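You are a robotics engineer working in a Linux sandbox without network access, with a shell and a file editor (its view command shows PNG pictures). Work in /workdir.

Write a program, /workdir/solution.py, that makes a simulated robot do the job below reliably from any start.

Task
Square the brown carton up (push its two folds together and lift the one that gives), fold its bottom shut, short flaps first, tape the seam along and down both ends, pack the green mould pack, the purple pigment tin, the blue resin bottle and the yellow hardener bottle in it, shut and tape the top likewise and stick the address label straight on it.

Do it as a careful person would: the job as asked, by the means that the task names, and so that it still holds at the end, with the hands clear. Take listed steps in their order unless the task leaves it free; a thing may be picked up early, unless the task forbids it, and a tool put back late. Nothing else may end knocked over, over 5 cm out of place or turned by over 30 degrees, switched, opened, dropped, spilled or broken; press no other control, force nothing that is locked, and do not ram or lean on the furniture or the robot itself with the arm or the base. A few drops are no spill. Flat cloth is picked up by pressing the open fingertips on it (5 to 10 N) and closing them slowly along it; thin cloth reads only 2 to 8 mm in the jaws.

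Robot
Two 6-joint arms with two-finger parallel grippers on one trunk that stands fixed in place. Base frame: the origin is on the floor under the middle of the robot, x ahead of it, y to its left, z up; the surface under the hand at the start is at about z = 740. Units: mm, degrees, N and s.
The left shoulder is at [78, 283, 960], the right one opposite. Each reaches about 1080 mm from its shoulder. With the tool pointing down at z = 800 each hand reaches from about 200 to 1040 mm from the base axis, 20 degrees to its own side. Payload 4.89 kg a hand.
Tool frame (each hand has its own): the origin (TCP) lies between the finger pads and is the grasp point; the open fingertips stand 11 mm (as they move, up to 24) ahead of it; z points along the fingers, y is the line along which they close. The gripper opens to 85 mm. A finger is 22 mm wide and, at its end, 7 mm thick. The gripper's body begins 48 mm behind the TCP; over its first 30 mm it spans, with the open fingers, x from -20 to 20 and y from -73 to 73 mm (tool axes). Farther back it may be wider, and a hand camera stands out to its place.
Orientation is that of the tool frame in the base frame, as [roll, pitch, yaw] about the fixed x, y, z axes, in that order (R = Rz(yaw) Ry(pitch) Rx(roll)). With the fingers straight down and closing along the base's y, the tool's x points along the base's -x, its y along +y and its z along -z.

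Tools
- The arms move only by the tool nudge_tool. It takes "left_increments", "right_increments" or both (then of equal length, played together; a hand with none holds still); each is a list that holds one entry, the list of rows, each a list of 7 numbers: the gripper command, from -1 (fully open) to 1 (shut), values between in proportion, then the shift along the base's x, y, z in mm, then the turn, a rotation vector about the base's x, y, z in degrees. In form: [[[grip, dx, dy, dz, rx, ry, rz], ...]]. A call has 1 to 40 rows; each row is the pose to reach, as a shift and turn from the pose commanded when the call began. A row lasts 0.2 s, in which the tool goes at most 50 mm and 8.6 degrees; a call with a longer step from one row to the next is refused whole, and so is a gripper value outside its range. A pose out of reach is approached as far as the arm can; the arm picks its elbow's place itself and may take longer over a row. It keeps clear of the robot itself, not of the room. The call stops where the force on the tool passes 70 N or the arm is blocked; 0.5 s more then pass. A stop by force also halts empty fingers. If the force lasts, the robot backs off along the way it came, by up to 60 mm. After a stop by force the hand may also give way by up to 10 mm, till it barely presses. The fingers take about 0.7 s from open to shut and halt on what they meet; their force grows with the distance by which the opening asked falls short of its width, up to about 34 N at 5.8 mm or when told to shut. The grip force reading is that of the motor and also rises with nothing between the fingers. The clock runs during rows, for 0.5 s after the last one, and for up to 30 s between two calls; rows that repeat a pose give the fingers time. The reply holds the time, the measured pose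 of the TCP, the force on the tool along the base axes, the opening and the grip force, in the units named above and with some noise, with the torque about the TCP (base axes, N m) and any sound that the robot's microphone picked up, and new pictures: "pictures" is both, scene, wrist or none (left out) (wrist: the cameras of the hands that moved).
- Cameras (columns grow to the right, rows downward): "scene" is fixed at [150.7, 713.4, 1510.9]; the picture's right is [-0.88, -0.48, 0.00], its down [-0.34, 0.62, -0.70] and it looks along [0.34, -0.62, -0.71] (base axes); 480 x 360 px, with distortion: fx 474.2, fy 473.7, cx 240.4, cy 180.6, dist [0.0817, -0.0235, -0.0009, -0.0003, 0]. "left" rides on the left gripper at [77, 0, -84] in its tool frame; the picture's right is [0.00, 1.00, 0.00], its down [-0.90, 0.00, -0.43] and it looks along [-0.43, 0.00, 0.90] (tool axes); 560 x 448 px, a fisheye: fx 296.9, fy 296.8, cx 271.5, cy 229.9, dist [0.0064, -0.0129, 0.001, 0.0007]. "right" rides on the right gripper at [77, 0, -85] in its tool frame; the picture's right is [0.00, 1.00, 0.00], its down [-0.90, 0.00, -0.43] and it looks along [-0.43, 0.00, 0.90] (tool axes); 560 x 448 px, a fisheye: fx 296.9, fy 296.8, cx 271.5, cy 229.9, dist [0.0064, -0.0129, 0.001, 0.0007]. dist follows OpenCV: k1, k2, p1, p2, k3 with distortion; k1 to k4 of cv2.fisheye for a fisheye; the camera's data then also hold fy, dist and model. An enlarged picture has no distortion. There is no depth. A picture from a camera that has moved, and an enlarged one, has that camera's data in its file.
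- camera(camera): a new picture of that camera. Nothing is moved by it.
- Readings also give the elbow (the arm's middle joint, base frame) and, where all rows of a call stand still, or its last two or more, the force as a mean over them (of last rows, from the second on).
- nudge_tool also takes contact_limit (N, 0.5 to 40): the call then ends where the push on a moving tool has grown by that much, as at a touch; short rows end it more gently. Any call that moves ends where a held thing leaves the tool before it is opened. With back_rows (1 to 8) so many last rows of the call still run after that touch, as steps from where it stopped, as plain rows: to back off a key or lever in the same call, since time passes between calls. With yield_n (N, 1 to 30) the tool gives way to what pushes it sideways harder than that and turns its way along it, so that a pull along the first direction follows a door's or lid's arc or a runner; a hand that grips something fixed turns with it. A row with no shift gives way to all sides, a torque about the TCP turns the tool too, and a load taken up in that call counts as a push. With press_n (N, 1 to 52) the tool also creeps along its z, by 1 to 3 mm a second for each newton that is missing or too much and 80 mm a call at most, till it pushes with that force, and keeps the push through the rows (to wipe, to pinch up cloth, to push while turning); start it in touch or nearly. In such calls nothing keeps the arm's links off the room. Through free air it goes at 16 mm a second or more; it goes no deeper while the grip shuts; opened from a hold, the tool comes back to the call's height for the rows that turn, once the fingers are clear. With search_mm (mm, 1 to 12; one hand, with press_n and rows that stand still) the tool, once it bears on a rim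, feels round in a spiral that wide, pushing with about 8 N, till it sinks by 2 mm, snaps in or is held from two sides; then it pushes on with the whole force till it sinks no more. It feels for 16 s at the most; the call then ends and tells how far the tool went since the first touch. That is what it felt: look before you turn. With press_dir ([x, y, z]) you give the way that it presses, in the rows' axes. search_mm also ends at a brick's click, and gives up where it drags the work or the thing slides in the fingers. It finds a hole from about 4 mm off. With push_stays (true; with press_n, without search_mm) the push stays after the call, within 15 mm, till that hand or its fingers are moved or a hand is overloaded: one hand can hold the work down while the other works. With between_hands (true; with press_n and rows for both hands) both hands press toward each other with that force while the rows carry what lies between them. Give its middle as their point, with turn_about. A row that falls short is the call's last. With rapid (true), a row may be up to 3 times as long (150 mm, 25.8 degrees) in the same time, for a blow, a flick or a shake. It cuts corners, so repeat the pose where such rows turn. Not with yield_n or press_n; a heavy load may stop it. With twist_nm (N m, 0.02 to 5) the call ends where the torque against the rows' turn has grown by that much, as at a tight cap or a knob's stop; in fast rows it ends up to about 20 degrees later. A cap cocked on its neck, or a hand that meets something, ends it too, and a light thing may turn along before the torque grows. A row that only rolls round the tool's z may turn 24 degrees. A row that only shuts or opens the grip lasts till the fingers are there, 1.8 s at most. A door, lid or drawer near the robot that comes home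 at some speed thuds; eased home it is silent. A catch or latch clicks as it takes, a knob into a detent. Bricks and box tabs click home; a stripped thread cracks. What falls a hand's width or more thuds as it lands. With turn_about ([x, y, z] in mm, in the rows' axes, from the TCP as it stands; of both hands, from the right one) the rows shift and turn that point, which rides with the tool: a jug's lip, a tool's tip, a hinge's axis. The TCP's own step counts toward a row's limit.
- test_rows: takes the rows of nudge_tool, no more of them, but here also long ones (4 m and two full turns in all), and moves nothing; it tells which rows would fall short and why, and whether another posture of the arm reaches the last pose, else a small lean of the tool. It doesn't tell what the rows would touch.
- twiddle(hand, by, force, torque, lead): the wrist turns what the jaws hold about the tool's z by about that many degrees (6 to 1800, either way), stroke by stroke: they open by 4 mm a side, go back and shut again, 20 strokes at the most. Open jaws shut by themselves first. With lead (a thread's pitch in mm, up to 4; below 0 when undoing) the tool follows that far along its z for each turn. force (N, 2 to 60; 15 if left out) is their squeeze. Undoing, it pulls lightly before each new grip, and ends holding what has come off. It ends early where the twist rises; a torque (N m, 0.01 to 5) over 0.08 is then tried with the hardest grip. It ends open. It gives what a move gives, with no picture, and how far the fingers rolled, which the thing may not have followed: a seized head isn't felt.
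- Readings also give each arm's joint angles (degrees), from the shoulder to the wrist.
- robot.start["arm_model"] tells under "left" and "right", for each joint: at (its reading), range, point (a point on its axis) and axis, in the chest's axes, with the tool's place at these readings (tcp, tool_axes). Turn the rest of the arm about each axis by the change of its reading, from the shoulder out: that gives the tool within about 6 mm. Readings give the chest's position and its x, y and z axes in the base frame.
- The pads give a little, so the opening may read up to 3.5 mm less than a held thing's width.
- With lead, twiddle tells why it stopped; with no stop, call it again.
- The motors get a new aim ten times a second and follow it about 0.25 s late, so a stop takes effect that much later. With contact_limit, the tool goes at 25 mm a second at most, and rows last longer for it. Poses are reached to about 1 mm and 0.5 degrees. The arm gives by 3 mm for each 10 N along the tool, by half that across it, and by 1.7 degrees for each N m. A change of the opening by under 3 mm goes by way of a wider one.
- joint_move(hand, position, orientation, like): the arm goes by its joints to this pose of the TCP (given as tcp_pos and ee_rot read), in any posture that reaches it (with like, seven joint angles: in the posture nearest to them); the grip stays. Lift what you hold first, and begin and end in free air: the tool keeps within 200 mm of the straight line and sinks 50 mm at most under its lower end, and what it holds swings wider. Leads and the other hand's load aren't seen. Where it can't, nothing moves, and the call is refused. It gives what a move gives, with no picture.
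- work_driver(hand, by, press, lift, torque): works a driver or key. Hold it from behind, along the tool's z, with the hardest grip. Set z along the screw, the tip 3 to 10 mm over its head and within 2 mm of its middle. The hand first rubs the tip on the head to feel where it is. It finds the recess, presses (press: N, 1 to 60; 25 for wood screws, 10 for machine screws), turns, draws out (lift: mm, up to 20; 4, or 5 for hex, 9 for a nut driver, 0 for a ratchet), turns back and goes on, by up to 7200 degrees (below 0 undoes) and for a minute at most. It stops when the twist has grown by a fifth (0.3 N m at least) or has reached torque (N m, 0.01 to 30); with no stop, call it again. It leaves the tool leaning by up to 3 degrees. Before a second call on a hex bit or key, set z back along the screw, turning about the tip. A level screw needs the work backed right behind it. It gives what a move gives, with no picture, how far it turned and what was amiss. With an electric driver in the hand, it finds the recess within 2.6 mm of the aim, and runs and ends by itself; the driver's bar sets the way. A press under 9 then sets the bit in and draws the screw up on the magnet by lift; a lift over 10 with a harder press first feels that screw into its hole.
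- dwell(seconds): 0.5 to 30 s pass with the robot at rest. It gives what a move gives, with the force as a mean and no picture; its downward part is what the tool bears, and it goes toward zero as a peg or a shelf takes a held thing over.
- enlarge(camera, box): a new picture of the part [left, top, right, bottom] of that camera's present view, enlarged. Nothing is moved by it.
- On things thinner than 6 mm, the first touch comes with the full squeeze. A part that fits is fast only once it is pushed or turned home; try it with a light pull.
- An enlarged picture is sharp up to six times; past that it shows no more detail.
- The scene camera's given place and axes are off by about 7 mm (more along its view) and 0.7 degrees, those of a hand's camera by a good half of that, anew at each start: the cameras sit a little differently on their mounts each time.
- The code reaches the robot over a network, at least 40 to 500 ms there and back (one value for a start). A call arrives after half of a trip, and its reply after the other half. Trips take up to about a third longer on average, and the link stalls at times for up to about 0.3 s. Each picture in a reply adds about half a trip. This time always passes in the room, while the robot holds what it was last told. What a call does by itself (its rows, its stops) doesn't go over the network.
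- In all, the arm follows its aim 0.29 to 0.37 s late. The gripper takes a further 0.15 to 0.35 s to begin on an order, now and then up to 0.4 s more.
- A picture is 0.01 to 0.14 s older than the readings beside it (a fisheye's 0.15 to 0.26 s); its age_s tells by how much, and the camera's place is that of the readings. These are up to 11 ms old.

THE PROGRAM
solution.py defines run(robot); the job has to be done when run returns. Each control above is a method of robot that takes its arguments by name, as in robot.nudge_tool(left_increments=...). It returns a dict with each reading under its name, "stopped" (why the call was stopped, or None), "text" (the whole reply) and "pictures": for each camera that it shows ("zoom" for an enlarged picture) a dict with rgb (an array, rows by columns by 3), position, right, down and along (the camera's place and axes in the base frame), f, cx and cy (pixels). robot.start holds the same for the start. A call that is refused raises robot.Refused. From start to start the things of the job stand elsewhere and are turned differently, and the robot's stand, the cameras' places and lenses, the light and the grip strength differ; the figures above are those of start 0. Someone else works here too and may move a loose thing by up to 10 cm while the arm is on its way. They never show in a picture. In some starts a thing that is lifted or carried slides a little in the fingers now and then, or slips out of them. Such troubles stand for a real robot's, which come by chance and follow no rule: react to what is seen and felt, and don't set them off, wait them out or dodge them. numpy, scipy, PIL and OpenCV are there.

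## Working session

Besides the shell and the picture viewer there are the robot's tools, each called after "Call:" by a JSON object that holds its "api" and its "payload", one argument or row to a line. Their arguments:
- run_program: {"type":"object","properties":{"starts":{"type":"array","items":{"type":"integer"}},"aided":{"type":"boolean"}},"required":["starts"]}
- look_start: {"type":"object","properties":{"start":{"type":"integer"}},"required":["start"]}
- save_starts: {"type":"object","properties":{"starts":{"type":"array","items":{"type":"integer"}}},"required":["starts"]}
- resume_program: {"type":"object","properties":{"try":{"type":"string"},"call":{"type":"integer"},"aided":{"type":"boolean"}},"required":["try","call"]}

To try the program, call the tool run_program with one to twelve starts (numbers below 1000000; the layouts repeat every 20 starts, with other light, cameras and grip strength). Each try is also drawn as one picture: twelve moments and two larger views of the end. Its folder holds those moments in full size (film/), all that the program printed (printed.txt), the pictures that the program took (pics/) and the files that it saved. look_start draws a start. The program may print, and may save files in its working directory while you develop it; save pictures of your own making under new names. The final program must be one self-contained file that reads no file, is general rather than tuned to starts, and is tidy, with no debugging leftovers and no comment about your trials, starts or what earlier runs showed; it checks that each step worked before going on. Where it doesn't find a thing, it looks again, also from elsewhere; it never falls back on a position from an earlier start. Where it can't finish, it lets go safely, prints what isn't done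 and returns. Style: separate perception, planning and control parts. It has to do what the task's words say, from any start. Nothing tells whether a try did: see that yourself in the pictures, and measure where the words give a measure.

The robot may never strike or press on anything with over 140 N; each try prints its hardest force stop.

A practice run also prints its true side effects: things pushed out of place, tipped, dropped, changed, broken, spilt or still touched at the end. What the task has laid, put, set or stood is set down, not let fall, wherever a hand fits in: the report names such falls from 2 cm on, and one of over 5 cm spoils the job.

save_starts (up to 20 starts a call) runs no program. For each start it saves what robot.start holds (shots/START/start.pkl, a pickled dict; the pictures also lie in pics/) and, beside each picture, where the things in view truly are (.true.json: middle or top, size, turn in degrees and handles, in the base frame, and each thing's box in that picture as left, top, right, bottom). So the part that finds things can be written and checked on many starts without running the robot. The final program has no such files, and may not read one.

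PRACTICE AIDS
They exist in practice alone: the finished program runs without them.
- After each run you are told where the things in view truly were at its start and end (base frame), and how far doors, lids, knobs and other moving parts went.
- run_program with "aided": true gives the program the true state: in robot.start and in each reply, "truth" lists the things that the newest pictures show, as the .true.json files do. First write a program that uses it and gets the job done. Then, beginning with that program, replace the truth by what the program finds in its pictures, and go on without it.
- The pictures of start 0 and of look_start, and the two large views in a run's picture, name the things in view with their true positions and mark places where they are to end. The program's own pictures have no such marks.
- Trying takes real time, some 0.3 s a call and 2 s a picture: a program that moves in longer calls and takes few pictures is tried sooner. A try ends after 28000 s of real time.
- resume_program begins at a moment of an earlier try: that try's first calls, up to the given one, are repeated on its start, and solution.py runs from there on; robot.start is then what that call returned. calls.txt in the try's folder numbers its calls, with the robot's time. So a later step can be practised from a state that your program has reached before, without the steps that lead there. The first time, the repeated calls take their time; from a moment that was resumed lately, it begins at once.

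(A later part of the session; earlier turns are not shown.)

```bash
cd /workdir; sed -n 330,640p plan.py
```

```text
    if angle < -tilt:
        return carton.wall(wall) @ fingertip(hinge + FLAP * along + (FLAP - reach) * R[:, 2] + gap * R[:, 0], R, opening, -1)
    return carton.wall(wall) @ fingertip(hinge + reach * along + out * (gap + 11 * abs(out @ R[:, 0])), R, opening)


def folding(carton, left):
    """Both hands fold a pair of flaps in, far enough to stay when they spring back."""
    walls, short = {"left": left, "right": (left + 2) % 4}, left % 2 == SHORT
    opening, first = 14 if short else 60, min(carton.upper[list(walls.values())]) - 4

    def poses(angles, gap=0):
        return {hand: [flap_push(carton, wall, angle, 48 if short else np.interp(angle, (30, 84), (50, 40)),
                                 np.interp(angle, *(((60, 120), (15, 10)) if short else ((-40, 0), (42, 30)))), opening, gap)
                       for angle in angles] for hand, wall in walls.items()}

    def raised(stage, up, out):
        return {hand: [path[0] + up * Z + out * carton.wall(walls[hand]).R[:, 0]] for hand, path in stage.items()}

    middle, last, rest = (100, 154, 65) if short else (45, 93, 25)
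    first = min(first, rest)
    beside = poses([first], 14)
    return Motion({hand: opening for hand in HANDS}, above=raised(beside, 70, 0 if short else 40), beside=beside,
                  fold=poses([*np.arange(first, middle, 14), middle]), crease=poses(np.linspace(middle, last, 6)[1:]),
                  back=poses(np.linspace(last, rest, 7)[1:]), away=raised(poses([rest]), 100, 40 if short else 70))


def plan_folding(carton, kind, obstacles):
    return roomiest((folding(carton, left) for left in ((0, 2) if kind == SHORT else (1,))), obstacles)


def splaying(carton):
    """Both hands bend the long flaps outward, out of the way of the packing."""
    def poses(angles, gap=0, rise=0):
        def pose(angle):
            R, inward = leaning(15), vec(-cos(angle), 0, sin(angle))
            return fingertip(Z * (HINGE[LONG] + rise) + 48 * vec(sin(angle), 0, cos(angle)) + inward * (gap + 11 * abs(inward @ R[:, 0])), R, 60)
        return {hand: [carton.wall(wall) @ pose(angle) for angle in angles] for hand, wall in zip(HANDS, (1, 3))}

    return Motion({hand: 60 for hand in HANDS}, above=poses([0], 12, 50), inside=poses([0], 12), bend=poses([0, 15, 30, 45, 60, 75, 90, 100, 110]),
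                  back=poses([90, 75, 60]), clear=poses([50], 10), away=poses([50], 10, 80))


# ================================================================ planning: taping

WALL_TILTS, CUT_TILTS = (-5, 58), (50, 44, 38, 33, 28)


def gun_pose(carton, x, z, tilt):
    """The gun with its roller on the seam's line, ready to roll toward -x."""
    R = rz(-90) @ ry(90) @ rz(tilt)
    return carton.frame @ Frame(vec(x, 0, z) - R @ ROLLER, R)


def tape_route():
    """Stations of the roller: x, z, the gun's tilt, the slope of the surface's normal from upright, the force."""
    wall, top = END + ROLLER_RADIUS, TOP + ROLLER_RADIUS
    first, last = WALL_TILTS

    def along(xs):
        return [(x, top, np.interp(x, (-80, -40, 0, 40, 88), (last, 42, 25, 10, first)), 0, np.interp(x, (-80, -20), (5.5, 9))) for x in xs]

    return dict(near=[(wall + 30, 60, first, 90, 0), (wall + 15, -2, first, 90, 0)],
                up=[(wall, z, first, 90, 4.5) for z in (-2, 10, 22, 34)],
                corner=[(wall, TOP - 6, first, 90, 4.5)] + [(END + 12 * sin(a), TOP + 12 * cos(a), first, a, 4) for a in (90, 60, 30, 0)],
                held=along((88, 72, 56, 40)), free=along((24, 8, -8, -24, -42, -60, -78)), edge=along((-92,)),
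                hop=[(x, z, last, 0, 0) for x, z in ((-104, top), (-112, 58), (-116, 46), (-116, 33))],
                down=[(-wall, z, last, -90, 5) for z in (33, 24, 15, 6, -3)],
                cut=[(-wall, -3, tilt, -90, 3.5) for tilt in CUT_TILTS],
                off=[(-wall - 30, -3, 45, -90, 0), (-wall - 40, 70, 45, -90, 0)])


def holding(carton, x, pitch, yaw):
    """The left hand's poses, with its openings, as it comes down on both long flaps and shuts them."""
    return [(carton.frame @ fingertip(vec(x, 0, z), ry(pitch) @ rz(yaw) @ DOWN, opening), opening)
            for z, opening in ((135, 85), (85, 85), (78, 70), (68, 56), (58, 44), (49, 44))]


def plan_taping(carton, grip, obstacles):
    """The gun's motion, and the left hand's holds at the near and at the far end while it rolls."""
    route, loads = tape_route(), {"right": carried(grip.inverse(), GUN_BALLS)}

    def gun(*stages):
        return [gun_pose(carton, *station[:3]) @ grip for stage in stages for station in route[stage][::2] + route[stage][-1:]]

    def with_hold(path, x, pitch, yaw):
        hold = holding(carton, x, pitch, yaw)
        motion = Motion({"left": 60, "right": 22}, loads, roll={"left": [hold[-1][0]] * len(path) + [hold[0][0]], "right": path + path[-1:]})
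        motion.hold = hold
        return motion

    def best_hold(path, x, pitches):
        return roomiest((with_hold(path, x, pitch, yaw) for yaw in (0, 180) for pitch in pitches), obstacles)

    return Series([best_hold(gun("near", "up", "corner", "held"), -55, (-10, -20, 0)),
                   roomiest([Motion({"right": 22}, loads, roll={"right": gun("free")})], obstacles),
                   best_hold(gun("off", "cut", "down", "hop", "edge"), 60, (0, 10, -10))])


def plan_gun_pick(gun, obstacles):
    """The right hand takes the handle with its camera toward the head; the jaws may turn the gun a little."""
    def picking(tilt, skew):
        grip = gun @ Frame((-48, -18, 0), rz(skew) @ leaning(-tilt))
        motion = Motion({"right": 60}, down={"right": [grip + 130 * Z, grip]})
        motion.gun, motion.grip = gun @ Frame((-48, -18, 0), rz(skew)) @ Frame((48, 18, 0)), grip
        motion.freight = np.vstack([carried(motion.gun + rise * Z, GUN_BALLS) for rise in (0, 40)]) if skew else motion.freight
        return motion

    straight = roomiest((picking(tilt, 0) for tilt in (15, 22, 28, 8)), obstacles)
    if straight.ease >= TIGHT:
        return straight
    return roomiest((picking(tilt, skew) for skew in (0, -7, 7, -14, 14, -20, 20) for tilt in (15, 22, 28)), obstacles, 12)


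def pivoting(pick, grip_point, angles):
    """Tool poses that keep the pick's orientation while the gun pivots in the jaws with its head on the table."""
    tip = vec(141, -18, -GUN_HEIGHT)
    return [Frame(pick.gun @ (tip + ry(angle) @ (grip_point - tip)), pick.grip.R) for angle in angles]


# ================================================================ planning: goods and label


def goods_grip(item, tilt):
    return fingertip(Z * (item.height - item.depth + 3), rz(90) @ leaning(-tilt), item.width)


def picking(item, foot, hand, yaw, tilt):
    """The way to an item: from above, along the leaning fingers or, with the greatest lean, nearly level."""
    grip, foot = goods_grip(item, tilt), foot.turned(yaw)
    pose, slope = foot @ grip, np.interp(abs(tilt), (10, 20, 35, 40), (0, 20, 35, 75))
    out = unit(-pose.R[:, 2] * (1, 1, 0))
    shifts = [45 * (out * sin(slope) + Z * cos(slope)) + step * (out * sin(slope / 2) + Z * cos(slope / 2)) for step in (85, 0)]
    motion = Motion({hand: item.width + 16}, down={hand: [pose + shifts[0], pose + shifts[1], pose]})
    motion.hand, motion.grip, motion.foot, motion.tilt = hand, grip, foot, tilt
    motion.freight = np.vstack([item.block(foot + shift).balls() for shift in (shifts[1] / 2, shifts[1], np.mean(shifts, 0))])
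    return motion


def plan_pick(item, foot, tilts, obstacles):
    def twist(option):
        pose = foot.turned(option[1]) @ goods_grip(item, 0)
        return abs(joints_for(option[0], pose.p, pose.R)[5]) + 400 * (option[0] == "left")

    options = sorted(itertools.product(HANDS, range(0, 360, 90 if item.square else 15)), key=twist)
    return roomiest((picking(item, foot, hand, yaw, tilt) for tilt in tilts for hand, yaw in options), obstacles)


def packing_tilt(item):
    return 8 if item.lean else 3


def plan_packing_pick(item, foot, obstacles):
    return plan_pick(item, foot, (packing_tilt(item),), obstacles)


def plan_put(item, carton, hand, obstacles):
    """The way of a held item into the carton; the low ones lean so that they reach its ends."""
    def putting(yaw):
        edge, (x, y) = -np.sign(item.lean) * item.width / 2 * X, item.place
        grip = goods_grip(item, packing_tilt(item))
        way = [carton.frame @ Frame(vec(x * part, y, FLOOR + z) + edge, ry(-item.lean)) @ Frame(-edge, rz(yaw)) @ grip
               for z, part in ((185, 0.5), (60, 0.8), (8, 1))]
        return Motion({hand: item.width + 10}, down={hand: way})

    return roomiest((putting(yaw) for yaw in (0, 180)), obstacles)


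def plan_parking(item, pick, bench, spot, busy):
    """The way down to a free place for an item, clear of some motions and good for packing it from there."""
    obstacles, low = bench.obstacles(item), busy.balls
    later, low = bench.obstacles(item, "carton") + upright(spot, SPLAYED).blocks(), low[low[:, 2] - low[:, 3] < TABLE + 140]

    def room(place):
        block = item.block(place)
        if not bench.supports(block.corners()):
            return -np.inf
        free = min(balls_to(low, [block]), balls_to(block.balls(), obstacles + later[-5:]) - 15)
        if free > TIGHT:
            free = min(free, picking(item, place, pick.hand, 0, pick.tilt).room(obstacles))
        return min(free, picking(item, place, pick.hand, 0, 0).room(later)) if free > TIGHT else free

    moves = itertools.product(range(-400, 401, 20), range(-400, 401, 20), (0, 90, -90))
    moves = sorted(moves, key=lambda move: np.hypot(*move[:2]) + abs(move[2]))
    place, margin = best_of((moved(pick.foot, move) for move in moves), room, 18)
    require(margin > 2, f"there is no room to move the {item} aside")
    return picking(item, place, pick.hand, 0, pick.tilt)


def pinching(slope, roll):
    """Fingers along +x and sloping down, closing across a sheet."""
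    return ry(slope - 90) @ rz(roll) @ DOWN


PINCH = 13.0


def plan_peeling(label, obstacles):
    """The right hand pinches the label's free end and draws it off the feeder."""
    def peeling(slope, roll):
        pose = label @ fingertip(vec(PINCH - 50, 0, LABEL_HEIGHT - 1.5 + 10 * sin(slope)), pinching(slope, roll), 0)
        back = -label.R[:, 0]
        motion = Motion({"right": 30}, near={"right": [pose + 45 * back + 70 * Z, pose + 40 * back]}, pinch={"right": [pose]},
                        draw={"right": [pose + 65 * back + 6 * Z]}, up={"right": [pose + 75 * back + 130 * Z]})
        motion.roll = roll
        return motion

    return roomiest((peeling(slope, roll) for slope in (25, 30, 35, 40) for roll in (90, -90)), obstacles)


def label_place(carton, side=-1):
    return carton.frame @ Frame((0, 33 * side, TOP))


def plan_labelling(carton, roll, obstacles):
    """The right hand lays the label down from its far end; the left one presses it on."""
    def labelling(side, slope, pitch, yaw):
        place, overhang = label_place(carton, side), LABEL_PART - PINCH

        def lay(x, z):
            return place @ fingertip(vec(x, 0, z) - overhang * vec(cos(slope), 0, -sin(slope)), pinching(slope, roll), 0)

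        def dab(x, z):
            return place @ fingertip(vec(x, 0, z), ry(pitch) @ rz(yaw) @ DOWN, 20)

        arc = [lay(50 - 66 * cos(angle), 66 * sin(angle)) for angle in (46, 38, 25, 12, 4, 1)]
        out = arc[-1] + place.R @ vec(-26, 0, 4)
        aside = dab(60, 150) + place.R[:, 1] * 100
        motion = Motion({"left": 20, "right": 16}, lay={"left": [aside] * 7, "right": [lay(0, 110), *arc]},
                        press={"left": [dab(17, 70), dab(17, 8)], "right": arc[-1:] * 2},
                        out={"left": [dab(17, 0)] * 2, "right": [out, out + place.R @ vec(-20, 0, 60)]})
        motion.place, motion.dab = place, dab
        return motion

    return roomiest((labelling(side, slope, pitch, yaw) for side in (-1, 1) for slope in (32, 38)
                     for pitch, yaw in ((10, 180), (0, 180), (10, 0), (20, 180))), obstacles)


# ================================================================ planning: the work spot


def bottom_up(spot, upper=OPEN):
    return Carton(spot, upper).set_down()


def upright(spot, upper=OPEN):
    return Carton(spot, upper, SHUT).set_down()


def closing_steps(bench, carton):
    """Planners for the motions that shut and tape the carton's upper end."""
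    folded = carton.changed(upper=FOLDED).blocks()
    return [lambda *without: plan_taping(carton, USUAL_GRIP, bench.obstacles("carton", "gun", *without)),
            lambda *without: plan_gun_pick(bench.gun, bench.obstacles("carton", "gun", *without) + folded),
            lambda *without: plan_folding(carton, SHORT, bench.obstacles("carton", *without)),
            lambda *without: plan_folding(carton, LONG, bench.obstacles("carton", *without))]


def steps_before_packing(bench, bottom_spot, top_spot):
    return [lambda *without: plan_turning_over(bottom_up(bottom_spot, SHUT), top_spot, bench.obstacles("carton", *without)),
            lambda *without: roomiest([splaying(upright(top_spot))], bench.obstacles("carton", *without)),
            *closing_steps(bench, bottom_up(bottom_spot))]


def steps_at_top_spot(bench, spot):
    return [*closing_steps(bench, upright(spot, SPLAYED)), *steps_before_packing(bench, spot, spot)[:2],
            lambda *without: plan_peeling(bench.label, bench.obstacles("carton", "label", *without) + upright(spot, SHUT).blocks()),
            lambda *without: plan_labelling(upright(spot), 90, bench.obstacles("carton", "label", *without))]


def plan_spot(bench, steps_at, wish):
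    """A place on the table near a wished one that has room for some steps, and few goods in the way."""
    order, best = list(range(len(steps_at(wish)))), 0

    def room(spot):
        nonlocal best
        steps, margin = steps_at(spot), np.inf
        for k in list(order):
            margin = min(margin, steps[k](*GOODS).margin)
            if margin <= best:
                order.insert(0, order.pop(order.index(k)))
                break
        best = max(best, margin)
        return margin

    def cost(spot):
        zone = Block(spot @ Frame(10 * X), (290, 290, 100), 40)
        crowd = sum(zone.distance(foot.p) < item.width / 2 for item, foot in bench.goods.items())
        return norm(spot.p - wish.p) + 2.5 * abs(spot.yaw - wish.yaw) + 60 * crowd

    obstacles, outline = bench.obstacles("carton", *GOODS), Block(Frame((0, 0, 50)), (220, 170, 100)).balls(5)
    spots = [on_table(x, y, yaw) for x in range(390, 700, 25) for y in range(-95, 230, 25) for yaw in range(-45, 46, 15)]
    spots = (spot for spot in sorted(spots, key=cost)
             if bench.supports(spot @ patch((-100, 100), (-70, 70))) and balls_to(carried(spot, outline), obstacles) > 0)
    spot, margin = best_of(itertools.islice(spots, 400), room, 14)
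    require(margin > 2, "there is no room on the table to work on the carton")
    return spot


def plan_spots(bench):
    """Where the carton's bottom is shut, and where it is packed and its top is shut."""
    top_spot = plan_spot(bench, lambda spot: steps_at_top_spot(bench, spot), on_table(515, 30))
    return plan_spot(bench, lambda spot: steps_before_packing(bench, spot, top_spot), top_spot), top_spot


def plan_making_up(bench, flat, spot):
    """The motions that bring the flat carton to its place, square it and stand it on the work spot."""
    planners = [lambda *without: plan_squaring(flat, bench.obstacles("carton", *without)),
                lambda *without: plan_standing_up(squared(flat), spot, bench.obstacles("carton", *without))]
    if flat is not bench.flat:
        planners.append(lambda *without: plan_drag(bench.flat, flat, bench.obstacles("carton", *without)))
    return Series(map(sparing, planners))
```

```bash
cd /workdir; cat eyes.py
```

```text
from base import *

# ================================================================ perception: pictures


COLOURS = {  # log red/green and log blue/green against the table's wood, their spread, log brightness from and to
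    "green": (-0.51, -0.02, 0.11, -0.9, 1), "purple": (0.15, 0.82, 0.17, -1.2, 1), "blue": (-0.56, 0.62, 0.17, -1, 1),
    "yellow": (0.03, -0.85, 0.25, -0.9, 1), "red": (0.68, 0.16, 0.2, -0.8, 1), "orange": (0.19, -0.38, 0.13, -1, 1),
    "white": (-0.16, 0.22, 0.08, 0.25, 2), "dark": (-0.2, 0.27, 0.1, -2, -0.1), "mat": (0.06, 0.38, 0.08, -0.6, 1),
    "wood": (0.0, -0.01, 0.07, -0.9, 1), "card": (0.02, -0.06, 0.04, -0.9, 1)}


def remembered(method):
    @functools.wraps(method)
    def recall(self, key):
        store = vars(self).setdefault("results", {})
        if (method, key) not in store:
            store[method, key] = method(self, key)
        return store[method, key]
    return recall


class Image:
    """Colours and edges of an image whose `project` maps points to pixels."""

    def logs(self):
        return np.log((self.rgb + 4.0) / (self.wood + 4)).astype(np.float32)

    @remembered
    def colour(self, name):
        """How well each pixel shows a colour, from 0 to 1."""
        red, blue, spread, darkest, brightest = COLOURS[name]
        logs = cv2.GaussianBlur(self.logs, (0, 0), 0.7)
        off = ((logs[..., 0] - logs[..., 1] - red) ** 2 + (logs[..., 2] - logs[..., 1] - blue) ** 2) / spread ** 2
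        bright = logs.max(-1)
        return (self.open / (1 + off ** 2) * np.clip(np.minimum(bright - darkest, brightest - bright) * 6, 0, 1)).astype(np.float32)

    @remembered
    def edges(self, blur):
        """Edge strength from 0 to 1, as a vector at twice the edge's angle."""
        logs = cv2.GaussianBlur(self.logs, (0, 0), 0.9)
        across, down = (cv2.Sobel(logs, cv2.CV_32F, *order, scale=1 / 8) for order in ((1, 0), (0, 1)))
        field = np.dstack([dot(across, across) - dot(down, down), 2 * dot(across, down)])
        size = norm(field)[..., None] + 1e-9
        field = field / size * (np.sqrt(size) / (np.sqrt(size) + 0.04)) * self.open[..., None]
        return cv2.GaussianBlur(field.astype(np.float32), (0, 0), blur) * np.float32(np.sqrt(max(1, blur / 1.5)))


class Mosaic(Image):
    """The bench from straight above at one height: the median of all pictures."""

    def __init__(self, pictures, z, step=2.0):
        self.grid, self.step, self.wood = plane_grid(*BENCH, step, z), step, vec(120, 100, 75)
        layers = []
        for picture in pictures:
            pixels = picture.project(self.grid)
            layers.append(np.where(sample(picture.open, pixels)[..., None] > 0.99, sample(picture.logs, pixels), np.inf))
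        count = np.isfinite(layers).sum(0)
        self.open = (count[..., 0] > 0).astype(np.float32)
        bright = np.array(layers)[..., 1:2]
        with np.errstate(invalid="ignore"):
            parts = np.concatenate([bright, np.nan_to_num(layers - bright, nan=np.inf)], -1)
        middle = np.nan_to_num(np.take_along_axis(np.sort(parts, 0), count[None, ..., :1] // 2 % len(layers), 0)[0], posinf=0)
        self.logs = (middle[..., :1] + middle[..., 1:]).astype(np.float32)

    def project(self, points):
        return (points[..., 1::-1] - self.grid[0, 0, 1::-1]) / self.step


class Picture(Image):
    """A picture of a hand's camera, with its geometry."""

    def __init__(self, hand, data, mount, wood):
        self.hand, self.rgb = hand, np.ascontiguousarray(data["rgb"])
        self.given = Frame(data["position"], turn(rotvec(np.column_stack([data["right"], data["down"], data["along"]]))))
        self.frame = self.given @ mount
        self.focal, self.middle = vec(data["f"], data.get("fy", data["f"])), vec(data["cx"], data["cy"])
        self.dist = data["dist"]
        self.open = np.ones(self.rgb.shape[:2], np.float32)
        self.wood = wood

    def stretch(self, angle):
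        return 1 + angle ** 2 * np.polyval(self.dist[::-1], angle ** 2)

    def project(self, points):
        local = (points - self.frame.p) @ self.frame.R
        off = np.hypot(local[..., 0], local[..., 1]) + 1e-9
        angle = np.minimum(np.arctan2(off, local[..., 2]), 1.5)
        return self.middle + self.focal * local[..., :2] * (angle * self.stretch(angle) / off)[..., None]

    def sights(self, pixels):
        """Directions of pixels in the camera's own axes."""
        flat = (pixels - self.middle) / self.focal
        angle = off = norm(flat) + 1e-9
        for _ in range(5):
            angle = off / self.stretch(angle)
        return np.concatenate([flat * (np.sin(angle) / off)[..., None], np.cos(angle)[..., None]], -1)

    def at_height(self, pixels, z):
        rays = self.sights(pixels) @ self.frame.R.T
        return self.frame.p + rays * ((z - self.frame.p[2]) / rays[..., 2:])

    def hide(self, balls):
        """Marks what the robot's own parts cover, and the dark rim of the lens."""
        rows, columns = self.open.shape
        rays = self.sights(np.stack(np.meshgrid(np.arange(2, columns, 4), np.arange(2, rows, 4)), -1))
        local = (balls[:, :3] - self.frame.p) @ self.frame.R
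        near = norm(local) > balls[:, 3] + 8
        limit = np.sqrt(1 - ((balls[near, 3] + 3) / norm(local[near])) ** 2)
        covered = (rays @ unit(local[near]).T > limit).any(-1) | (rays[..., 2] < cos(58))
        self.open = cv2.resize((~covered).astype(np.float32), (columns, rows), interpolation=cv2.INTER_NEAREST)


def sample(image, pixels):
    """Values of an image at any array of pixels, zero outside it."""
    flat = pixels.reshape(-1, 2).astype(np.float32)
    padded = np.resize(flat, (len(flat) // 512 + 1, 512, 2))
    values = cv2.remap(image, padded, None, cv2.INTER_LINEAR)
    return values.reshape(-1, *image.shape[2:])[:len(flat)].reshape(*pixels.shape[:-1], *image.shape[2:])


def plane_grid(x_range, y_range, step, z=TABLE):
    return np.stack(np.broadcast_arrays(np.arange(*x_range, step)[:, None], np.arange(*y_range, step)[None], z), -1).astype(float)


BENCH = (150, 1100), (-620, 620)


def calibrate(pictures):
    """How each camera really sits on its mount, from features seen in several pictures."""
    grid, sift, found = plane_grid(*BENCH, 1.25), cv2.SIFT_create(1200, contrastThreshold=0.02), []
    for picture in pictures:
        pixels = picture.project(grid)
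        grey = cv2.cvtColor(picture.rgb, cv2.COLOR_RGB2GRAY)
        view = sample(cv2.convertScaleAbs(grey, alpha=110 / np.median(grey)), pixels)
        mask = cv2.erode((sample(picture.open, pixels) > 0.99).astype(np.uint8), np.ones((15, 15)))
        keys, codes = sift.detectAndCompute(view, mask)
        places = sample(grid.astype(np.float32), np.array([key.pt for key in keys]) - 0.25)
        found.append((picture.sights(picture.project(places)), codes, places))
    pairs = []
    for i, j in zip(*np.triu_indices(len(pictures), 1)):
        (sights_i, codes_i, places_i), (sights_j, codes_j, places_j) = found[i], found[j]
        matches = [(m.queryIdx, m.trainIdx) for m, n in cv2.BFMatcher().knnMatch(codes_i, codes_j, k=2) if m.distance < 0.7 * n.distance]
        matches = np.array([(a, b) for a, b in matches if norm(places_i[a] - places_j[b]) < 120]).reshape(-1, 2).astype(int)
        if len(matches) > 5 and norm(pictures[i].given.p - pictures[j].given.p) > 60:
            pairs.append((pictures[i], pictures[j], sights_i[matches[:, 0]], sights_j[matches[:, 1]]))

    def mounts(values):
        return {hand: Frame(part[:3], turn(part[3:] / 10)) for hand, part in zip(HANDS, values.reshape(2, 6))}

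    def misses(values):
        mount, errors = mounts(values), [values / 10]
        for one, other, sights_a, sights_b in pairs:
            a, b = one.given @ mount[one.hand], other.given @ mount[other.hand]
            rays_a, rays_b, base = sights_a @ a.R.T, sights_b @ b.R.T, unit(b.p - a.p)
            normal_a, normal_b = np.cross(base, rays_a), np.cross(base, rays_b)
            errors.append(300 * dot(normal_a, rays_b) / np.hypot(norm(normal_a), norm(normal_b)))
        return np.concatenate(errors)

    values = np.zeros(12)
    for scale in (3.0, 1.0, 0.3):
        values = least_squares(misses, values, loss="cauchy", f_scale=scale, max_nfev=20).x
    return mounts(values)


def wood_colour(pictures):
    """The colour of the table's wood in one camera, for its white balance."""
    grid = plane_grid((300, 800), (-200, 350), 6.0)
    logs = np.log(np.vstack([sample(p.rgb, p.project(grid))[sample(p.open, p.project(grid)) > 0.99] for p in pictures]) + 1.0)
    logs = logs[(np.abs(logs[:, 0] - logs[:, 2] - 0.55) < 0.35) & (np.diff(logs) < 0).all(1)]
    return np.exp(np.median(logs - logs[:, 1:2], 0) + np.median(logs[:, 1]))


# ================================================================ perception: matching


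def ring(radius, x=0, y=0, count=12):
    return vec(x, y, 0) + radius * level(np.arange(count) * 360 / count)


def match_colours(pictures, marks, window, yaws, step, base=TABLE):
    """Scores a thing's marks (colour, height, points, weight) all over a window. Returns scores, places and yaws."""
    margin = int(max(norm(points).max() for _, _, points, _ in marks) / step) + 1
    ranges = [(low - margin * step, high + margin * step) for low, high in window]
    layers = {}
    for height in {height for _, height, _, _ in marks}:
        grid = plane_grid(*ranges, step, base + height)
        pixels = [picture.project(grid) for picture in pictures]
        seen = sum(sample(picture.open, at) for picture, at in zip(pictures, pixels))
        for colour in {colour for colour, at, _, _ in marks if at == height}:
            layers[colour, height] = sum(sample(p.colour(colour), at) for p, at in zip(pictures, pixels)) / (seen + 0.03 * len(pictures))
    places = grid[margin:-margin, margin:-margin, :2]
    scores = np.zeros((len(yaws), *places.shape[:2]), np.float32)
    for score, yaw in zip(scores, yaws):
        for colour, height, points, weight in marks:
            for i, j in np.rint(points @ rz(yaw)[:2].T / step).astype(int) + margin:
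                score += weight / len(points) * layers[colour, height][i:i + len(score), j:j + score.shape[1]]
    return scores.max(0), places, np.asarray(yaws)[scores.argmax(0)]


def spot(pictures, marks, window, yaws, step=4.0, base=TABLE, allowed=None):
    """The best match of a thing's marks, and its score."""
    scores, places, turns = match_colours(pictures, marks, window, yaws, step, base)
    if allowed is not None:
        scores = np.where(allowed(places), scores, -1)
    best = np.unravel_index(scores.argmax(), scores.shape)
    fine = turns[best] + np.arange(-4, 4.1, 1) * (len(yaws) > 1)
    scores, places, turns = match_colours(pictures, marks, around(places[best], 2 * step), np.unique(fine), 1.0, base)
    scores = cv2.GaussianBlur(scores, (0, 0), 1.0)
    best = np.unravel_index(scores.argmax(), scores.shape)
    return on_table(*places[best], turns[best], base), float(scores[best])


def around(place, reach):
    return [(middle - reach, middle + reach) for middle in place[:2]]


def line(start, end, gap=8.0):
    """Points along an edge, each with the edge's direction."""
    start, end = vec(*start), vec(*end)
    count = max(2, int(norm(end - start) / gap))
    return np.array([(start + (end - start) * (k + 0.5) / count, unit(end - start)) for k in range(count)])


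def outline(corners, gap=8.0):
    return np.vstack([line(a, b, gap) for a, b in zip(corners, np.roll(corners, -1, 0))])


def circle(radius, z, x=0, y=0, count=20):
    angles = np.arange(count) * 360 / count
    return np.stack([vec(x, y, z) + radius * level(angles), level(angles + 90)], 1)


def rectangle(x_range, y_range, z, gap=8.0):
    return outline([(x_range[i], y_range[j], z) for i, j in ((0, 0), (0, 1), (1, 1), (1, 0))], gap)


def edge_strength(image, points, directions, blur):
    """How strongly an image shows an edge at each point, along its direction."""
    pixels = image.project(points)
    way = unit(image.project(points + directions) - pixels)
    field = sample(image.edges(blur), pixels)
    return field[..., 0] * (way[..., 1] ** 2 - way[..., 0] ** 2) - field[..., 1] * 2 * way[..., 0] * way[..., 1]


def match_edges(views, pose, moves, blur):
    """Mean edge strength for shifts and turns (x, y, yaw) of a pose in its own plane. A view is an image and its edges."""
    total, count = 0, 0
    c, s = cos(moves[:, 2:]), sin(moves[:, 2:])
    for image, edges in views:
        x, y, z = np.moveaxis(edges, -1, 0).reshape(3, 1, -1)
        turned = np.stack([c * x - s * y, s * x + c * y, z + 0 * c], -1).reshape(len(moves), len(edges), 2, 3)
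        points = pose @ (turned[:, :, 0] + (moves * (1, 1, 0))[:, None])
        total, count = total + edge_strength(image, points, turned[:, :, 1] @ pose.R.T, blur).sum(1), count + len(edges)
    return total / max(count, 1)


def lattice(reach, step, turn_reach, turn_step):
    shifts, turns = (np.arange(-int(r / s), int(r / s) + 1) * s for r, s in ((reach, step), (turn_reach, turn_step)))
    return np.stack(np.meshgrid(shifts, shifts, turns), -1).reshape(-1, 3)


def align(views, pose, reach, turn_reach=0.0):
    """Shifts and turns a pose until its edges lie on those in the pictures. Returns it with its score."""
    radius = max(norm(edges[:, 0, :2]).max(initial=10) for _, edges in views)
    step = np.clip(reach / 6, 1, 6)
    while True:
        turn_step = np.degrees(step / radius) * 1.3
        moves = lattice(reach, step, turn_reach, turn_step)
        scores = np.concatenate([match_edges(views, pose, part, max(0.7, round(step * 0.6, 1))) for part in np.array_split(moves, len(moves) // 3000 + 1)])
        pose = pose @ on_table(*moves[scores.argmax()], 0)
        if step < 0.4:
            return pose, float(scores.max())
        reach, step, turn_reach = 1.51 * step, step / 2, 1.51 * turn_step * (turn_reach > 0)


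class Cameras:
    """Turns replies into pictures, with what was learnt about each hand's camera."""

    def __init__(self):
        self.mounts, self.wood = {hand: Frame() for hand in HANDS}, {hand: vec(120, 100, 75) for hand in HANDS}

    def pictures(self, reply, loads=None):
        parts = np.vstack([Sweep(hand, [tool_pose(reply, hand)], min(reply[hand + "_opening"], 85), (loads or {}).get(hand)).balls[0] for hand in HANDS])
        pictures = [Picture(hand, reply["pictures"][hand], self.mounts[hand], self.wood[hand]) for hand in HANDS if hand in reply["pictures"]]
        for picture in pictures:
            picture.hide(parts)
        return pictures

    def learn(self, replies):
        """Calibrates from replies that show the bench, and returns their pictures."""
        pictures = [picture for reply in replies for picture in self.pictures(reply)]
        self.mounts = calibrate(pictures)
        self.wood = {hand: wood_colour([picture for picture in pictures if picture.hand == hand]) for hand in HANDS}
        return [picture for reply in replies for picture in self.pictures(reply)]


# ================================================================ perception: the things on the bench


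def item_marks(item):
    body, half = item.height - 1.6 * item.cap, item.width / 2
    if item.cap:
        return [(item.colour, body - 8, ring(half - 5), 0.4), (item.colour, 15, ring(half / 2), 0.3), (item.colour, body / 2, ring(half + 7), -0.3),
                ("white", item.height, ring(item.cap - 4), 0.4), ("white", item.height, ring(item.cap + 5), -0.3)]
    inner, outer = (rectangle((-r, r), (-r, r), 0, 12)[:, 0] if item.square else ring(r) for r in (half - 4, half + 5))
    return [(item.colour, body - 2, inner, 0.6), (item.colour, body / 2, ring(half / 2), 0.4), (item.colour, body - 2, outer, -0.5)]


def find_item(pictures, item, window, base=TABLE, allowed=None):
    """The foot of an item that stands upright, or None."""
    half = item.width / 2
    foot, score = spot(pictures, item_marks(item), window, np.arange(0, 90, 7.5) if item.square else [0.0], base=base, allowed=allowed)
    edges = rectangle((-half, half), (-half, half), item.height, 6) if item.square else circle(item.cap or half, item.height)
    return align([(picture, edges) for picture in pictures], foot, 4, 5 * item.square)[0] if score > 0.38 else None


GUN_MARKS = [("red", 53, ring(26, *ROLL[:2]), 0.3), ("orange", 53, ring(46, *ROLL[:2]), 0.3), ("red", 53, ring(46, *ROLL[:2]), -0.3),
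             ("red", 40, patch(range(-145, -35, 12), (-24, -12)), 0.4), ("red", 40, patch(range(-145, -35, 12), (-37, 1)), -0.3)]
GUN_EDGES = np.vstack([circle(38, 53, *ROLL[:2], 28), circle(54.5, 53, *ROLL[:2], 28),
                       line((-145, -29, 40), (-35, -29, 40), 5), line((-145, -7, 40), (-35, -7, 40), 5)])


def find_gun(pictures, window, yaws=np.arange(0, 360, 6)):
    gun, score = spot(pictures, GUN_MARKS, window, yaws, 5.0)
    return align([(picture, GUN_EDGES) for picture in pictures], gun, 4, 3)[0] + GUN_HEIGHT * Z if score > 0.42 else None


LABEL_MARKS = [("white", LABEL_HEIGHT, np.vstack([patch(range(-45, 50, 10), (-23, 23)), patch((-46, 46), (-12, 0, 12))]), 0.7),
               ("white", LABEL_HEIGHT, np.vstack([patch(range(-45, 50, 10), (-33, 33)), patch((-57, 58), (-12, 0, 12))]), -0.7),
               ("dark", 10, patch(range(25, 140, 20), (-25, 0, 25)), 0.3)]
LABEL_EDGES = rectangle((-50, 50), (-27, 27), LABEL_HEIGHT - 0.5, 6)


def find_label(pictures, window, yaws=np.arange(0, 360, 6)):
    label, score = spot(pictures, LABEL_MARKS, window, yaws)
    return align([(picture, LABEL_EDGES) for picture in pictures], label, 4, 4)[0] if score > 0.5 else None


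LEAFLET_MARKS = [("white", 8, patch((12,), range(-200, 201, 20)), 0.6), ("white", 8, patch((-8,), range(-200, 201, 20)), -0.6),
                 ("white", 8, patch((10, 20), (-202, 202)), 0.2), ("white", 8, patch((5, 12), (-222, 222)), -0.2),
                 ("white", 140, patch((102,), range(-200, 201, 20)), 0.2)]


def find_leaflets(pictures):
    """The leaflets that lean on the wall."""
    found = []
    for _ in range(2):
        def apart(places):
            return np.all([norm(places - other.p[:2]) > 400 for other in found], 0)

        leaflet, score = spot(pictures, LEAFLET_MARKS, BENCH, np.arange(-60, 61, 3), 6.0, allowed=apart)
        found += [leaflet] * (score > 0.65)
    return found


FLAT_EDGES = np.vstack([line((s * x0, y0, z), (s * x1, y1, z), gap) for s in (1, -1) for x0, y0, x1, y1, z, gap in (
    (112, 155, 112, 30, 9, 10), (116, 25, 116, -158, 10, 10), (47, 155, 47, 30, 9, 14), (51, 25, 51, -158, 10, 14),
    (53, 30, 110, 30, 11, 4), (53, 26, 110, 26, 11, 4), (0, 157, 110, 156, 7, 10), (0, -163, 50, -163, 7, 10), (53, -159, 114, -159, 7, 10))])
FLAT_MARKS = [("card", 9, patch((-100, -75, -25, 25, 75, 100), (-145, -100, -50, 0, 55, 100, 145)), 1.0),
              ("card", 9, np.vstack([patch((-128, 128), range(-150, 151, 30)), patch(range(-100, 101, 25), (-175, 170))]), -0.7)]


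def find_flat(pictures, window):
    rough, score = spot(pictures, FLAT_MARKS, window, np.arange(0, 180, 5), 6.0)
    views = [(picture, FLAT_EDGES) for picture in pictures]
    return max((align(views, rough.turned(half), 15, 6) for half in (0, 180)), key=lambda found: found[1])[0] if score > 0.55 else None


class Clutter:
    """The other things on the craft mat, as one low obstacle."""

    top = TABLE + 66

    def __init__(self, pictures, known):
        self.view = Mosaic(pictures, TABLE + 2)
        mat = ndimage.binary_opening(self.view.colour("mat") > 0.4, iterations=4)
        parts, count = ndimage.label(mat)
        mat &= (np.bincount(parts.ravel()) > 1200)[parts]
        self.mat = self.view.grid[mat]
        inside = np.zeros(mat.shape, np.uint8)
        if mat.any():
            cv2.fillConvexPoly(inside, cv2.convexHull(np.argwhere(mat)[:, ::-1].astype(np.int32)), 1)
        taken = inside.astype(bool) & (self.view.colour("mat") < 0.3) & (self.view.colour("wood") * ~ndimage.binary_erosion(inside, iterations=8) < 0.5)
        for block in known:
            taken &= block.distance(self.view.grid * (1, 1, 0) + block.frame.p[2] * Z) > 6
        taken = ndimage.binary_opening(taken, iterations=5)
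        self.free = (ndimage.distance_transform_edt(~taken) * self.view.step - 2 if taken.any() else np.full(mat.shape, 500)).astype(np.float32)

    def distance(self, points):
        pixels = np.clip(self.view.project(points), 0, np.array(self.free.shape[::-1]) - 1)
        aside, above = sample(self.free, pixels), points[..., 2] - self.top
        return np.hypot(np.maximum(aside, 0), np.maximum(above, 0)) + np.minimum(np.maximum(aside, above), 0)


def find_bench(pictures):
    """Everything on the bench, and the names of what was not found."""
    flat, gun, label, leaflets = find_flat(pictures, BENCH), find_gun(pictures, BENCH), find_label(pictures, BENCH), find_leaflets(pictures)

    def before_leaflets(places):
        return np.all([(places - leaflet.p[:2]) @ leaflet.R[:2, 0] < 10 + 500 * (np.abs((places - leaflet.p[:2]) @ leaflet.R[:2, 1]) > 215)
                       for leaflet in leaflets], 0)

    goods = {item: find_item(pictures, item, BENCH, allowed=before_leaflets) for item in GOODS}
    named = {"carton": flat, "tape gun": gun, "label": label, **{item.name: foot for item, foot in goods.items()}}
    missing = [name for name, pose in named.items() if pose is None]
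    if missing:
        return None, missing
    known = [flat_block(flat), *gun_blocks(gun), *feeder_blocks(label), *(item.block(foot) for item, foot in goods.items())]
    clutter = Clutter(pictures, known)
    footprints = [*(block.corners() for block in known), *(leaflet @ patch((0,), (-210, 210)) for leaflet in leaflets), clutter.mat]
    fixed = [clutter, *feeder_blocks(label), *(block for leaflet in leaflets for block in leaflet_blocks(leaflet))]
    return Bench(fixed, ConvexHull(np.vstack(footprints)[:, :2]).equations, flat, gun, label, goods), []


# ================================================================ perception: the carton and what the hands hold


CARTON_SEEN = 0.12  # the least score of a carton's edges


def in_sight(picture, points, blocks):
    """Which points a picture shows, with some blocks in the way."""
    shown = sample(picture.open, picture.project(points)) > 0.99
    for block in blocks:
        eye, rays = block.frame.inverse() @ picture.frame.p, (points - picture.frame.p) @ block.frame.R + 1e-9
        cuts = (np.array([-block.half, block.half])[:, None] - eye) / rays
        enter, leave = cuts.min(0).max(-1), cuts.max(0).min(-1)
        shown &= (enter > leave) | ((1 - enter) * norm(rays) < 2.5)
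    return shown


def panel_views(pictures, carton, panels, frame=Frame()):
    """The edges of some of the carton's panels that each picture shows, in a frame."""
    edges = []
    for panel in panels:
        x, y, z = panel.half
        for face in (-x, x):
            edges.append(outline(panel.frame @ [(face, -y, -z), (face, y, -z), (face, y, z), (face, -y, z)], 12))
    edges, blocks = np.vstack(edges), carton.panels()
    local = (edges - [frame.p, (0, 0, 0)]) @ frame.R
    return [(picture, local[in_sight(picture, edges[:, 0], blocks)]) for picture in pictures]


def panel_score(pictures, carton, panels, blur):
    return match_edges(panel_views(pictures, carton, panels), Frame(), np.zeros((1, 3)), blur)[0]


def place_carton(pictures, carton, reach, turn_reach):
    """Shifts and turns the carton on the table to fit the pictures. Returns it with its score."""
    level_frame = Frame(carton.frame.p)
    found, score = align(panel_views(pictures, carton, carton.panels(), level_frame), level_frame, reach, turn_reach)
    return carton.changed(frame=found @ level_frame.inverse() @ carton.frame), score


def best_value(score, middle, reach):
    """The angle near a guess with the highest score(angle, blur)."""
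    for step, blur in ((4.0, 1.5), (1.0, 0.7)):
        middle = best_of(middle + np.arange(-reach, reach + 0.1, step), lambda angle: score(angle, blur))[0]
        reach = step
    return middle


def find_skew(pictures, carton):
    """The lying carton, with how far its walls lean."""
    def leaning_by(skew):
        return carton.changed(skew=skew, frame=carton.frame + (carton.wall(under).p - carton.changed(skew=skew).wall(under).p))

    under = min((1, 3), key=lambda k: carton.wall(k).p[2])
    carton = max((place_carton(pictures, leaning_by(skew), 36, 9) for skew in range(-24, 25, 6)), key=lambda fit: fit[1])[0]
    return max((place_carton(pictures, leaning_by(carton.skew + more), 6, 2) for more in range(-4, 5)), key=lambda fit: fit[1])


def find_flaps(pictures, carton, walls, reach=32):
    """The carton with the measured angles of some of its upper flaps."""
    for wall in walls:
        def bent(angle):
            return carton.changed(upper=np.where(np.arange(4) == wall, angle, carton.upper))

        carton = bent(best_value(lambda angle, blur: panel_score(pictures, bent(angle), [bent(angle).flap(wall)], blur), carton.upper[wall], reach))
    return carton


def taped_share(pictures, carton, start, end):
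    """The share of a line on the carton along which it is more orange than at both sides."""
    points = line(start, end, 4)[:, 0]
    lanes = [carton.frame @ (points + y * Y) for y in (-10, 10, -48, 48)]
    tints = np.full((len(pictures), len(points)), np.nan)
    for tint, picture in zip(tints, pictures):
        shown = np.all([in_sight(picture, lane, carton.panels()) for lane in lanes], 0)
        warmth = [sample(picture.logs, picture.project(lane)) @ vec(1, 0, -1) for lane in lanes]
        tint[shown] = (np.min(warmth[:2], 0) - np.max(warmth[2:], 0))[shown]
    seen = np.isfinite(tints).any(0)
    return (np.nanmax(tints[:, seen], 0) > 0.15).mean() if seen.mean() > 0.5 else None


def find_tape(pictures, carton):
    """The taped shares of the seam and of its two ends; None for one that no picture shows."""
    lines = [((-90, 0, TOP + 2), (90, 0, TOP + 2))] + [((s * END, 0, TOP - 8), (s * END, 0, TOP - 42)) for s in (1, -1)]
    return [taped_share(pictures, carton, *ends) for ends in lines]


def find_grip(picture, tool):
    """The tool's pose in the gun's frame, from the rim of the roll's hub in the hand's own camera; None if it shows no hub."""
    def grip(values):
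        return Frame(USUAL_GRIP.p + values[:3], ry(values[3]) @ USUAL_GRIP.R)

    def misses(values):
        eye = grip(values) @ tool.inverse() @ picture.frame
        rays = sights @ eye.R.T
        points = eye.p + rays * ((HUB_FACE - eye.p[2]) / rays[:, 2:])
        return np.append(norm((points - ROLL)[:, :2]) - HUB_RADIUS, values * (0.02, 0.5, 0.05, 0.02))

    logs = cv2.GaussianBlur(picture.logs, (0, 0), 1.0)
    red = ndimage.binary_opening((logs[..., 0] - logs[..., 1] > 0.3) & (logs[..., 2] > logs[..., 1] - 0.1), iterations=3)
    blobs = cv2.findContours(red.astype(np.uint8), cv2.RETR_EXTERNAL, cv2.CHAIN_APPROX_NONE)[0]
    blobs = [blob[:, 0] for blob in blobs if cv2.contourArea(blob) > 5000 and blob[:, 0, 1].min() < picture.middle[1] - 100]
    if not blobs:
        return None
    rim = max(blobs, key=len)
    sights = picture.sights(rim[rim[:, 1] > 4].astype(float))
    fit = least_squares(misses, np.zeros(4), loss="soft_l1", f_scale=0.3)
    return grip(fit.x) if np.median(np.abs(fit.fun)) < 0.6 else None


def find_stuck_label(pictures, place):
    """The label on the carton near its intended place, or None."""
    marks = [(colour, 0, points, weight) for colour, _, points, weight in LABEL_MARKS[:2]]
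    label, score = spot(pictures, marks, around(place.p, 50), place.yaw + np.arange(-40, 41, 5), base=place.p[2])
    return align([(picture, LABEL_EDGES * (1, 1, 0)) for picture in pictures], label, 4, 4)[0] if score > 0.3 else None
```

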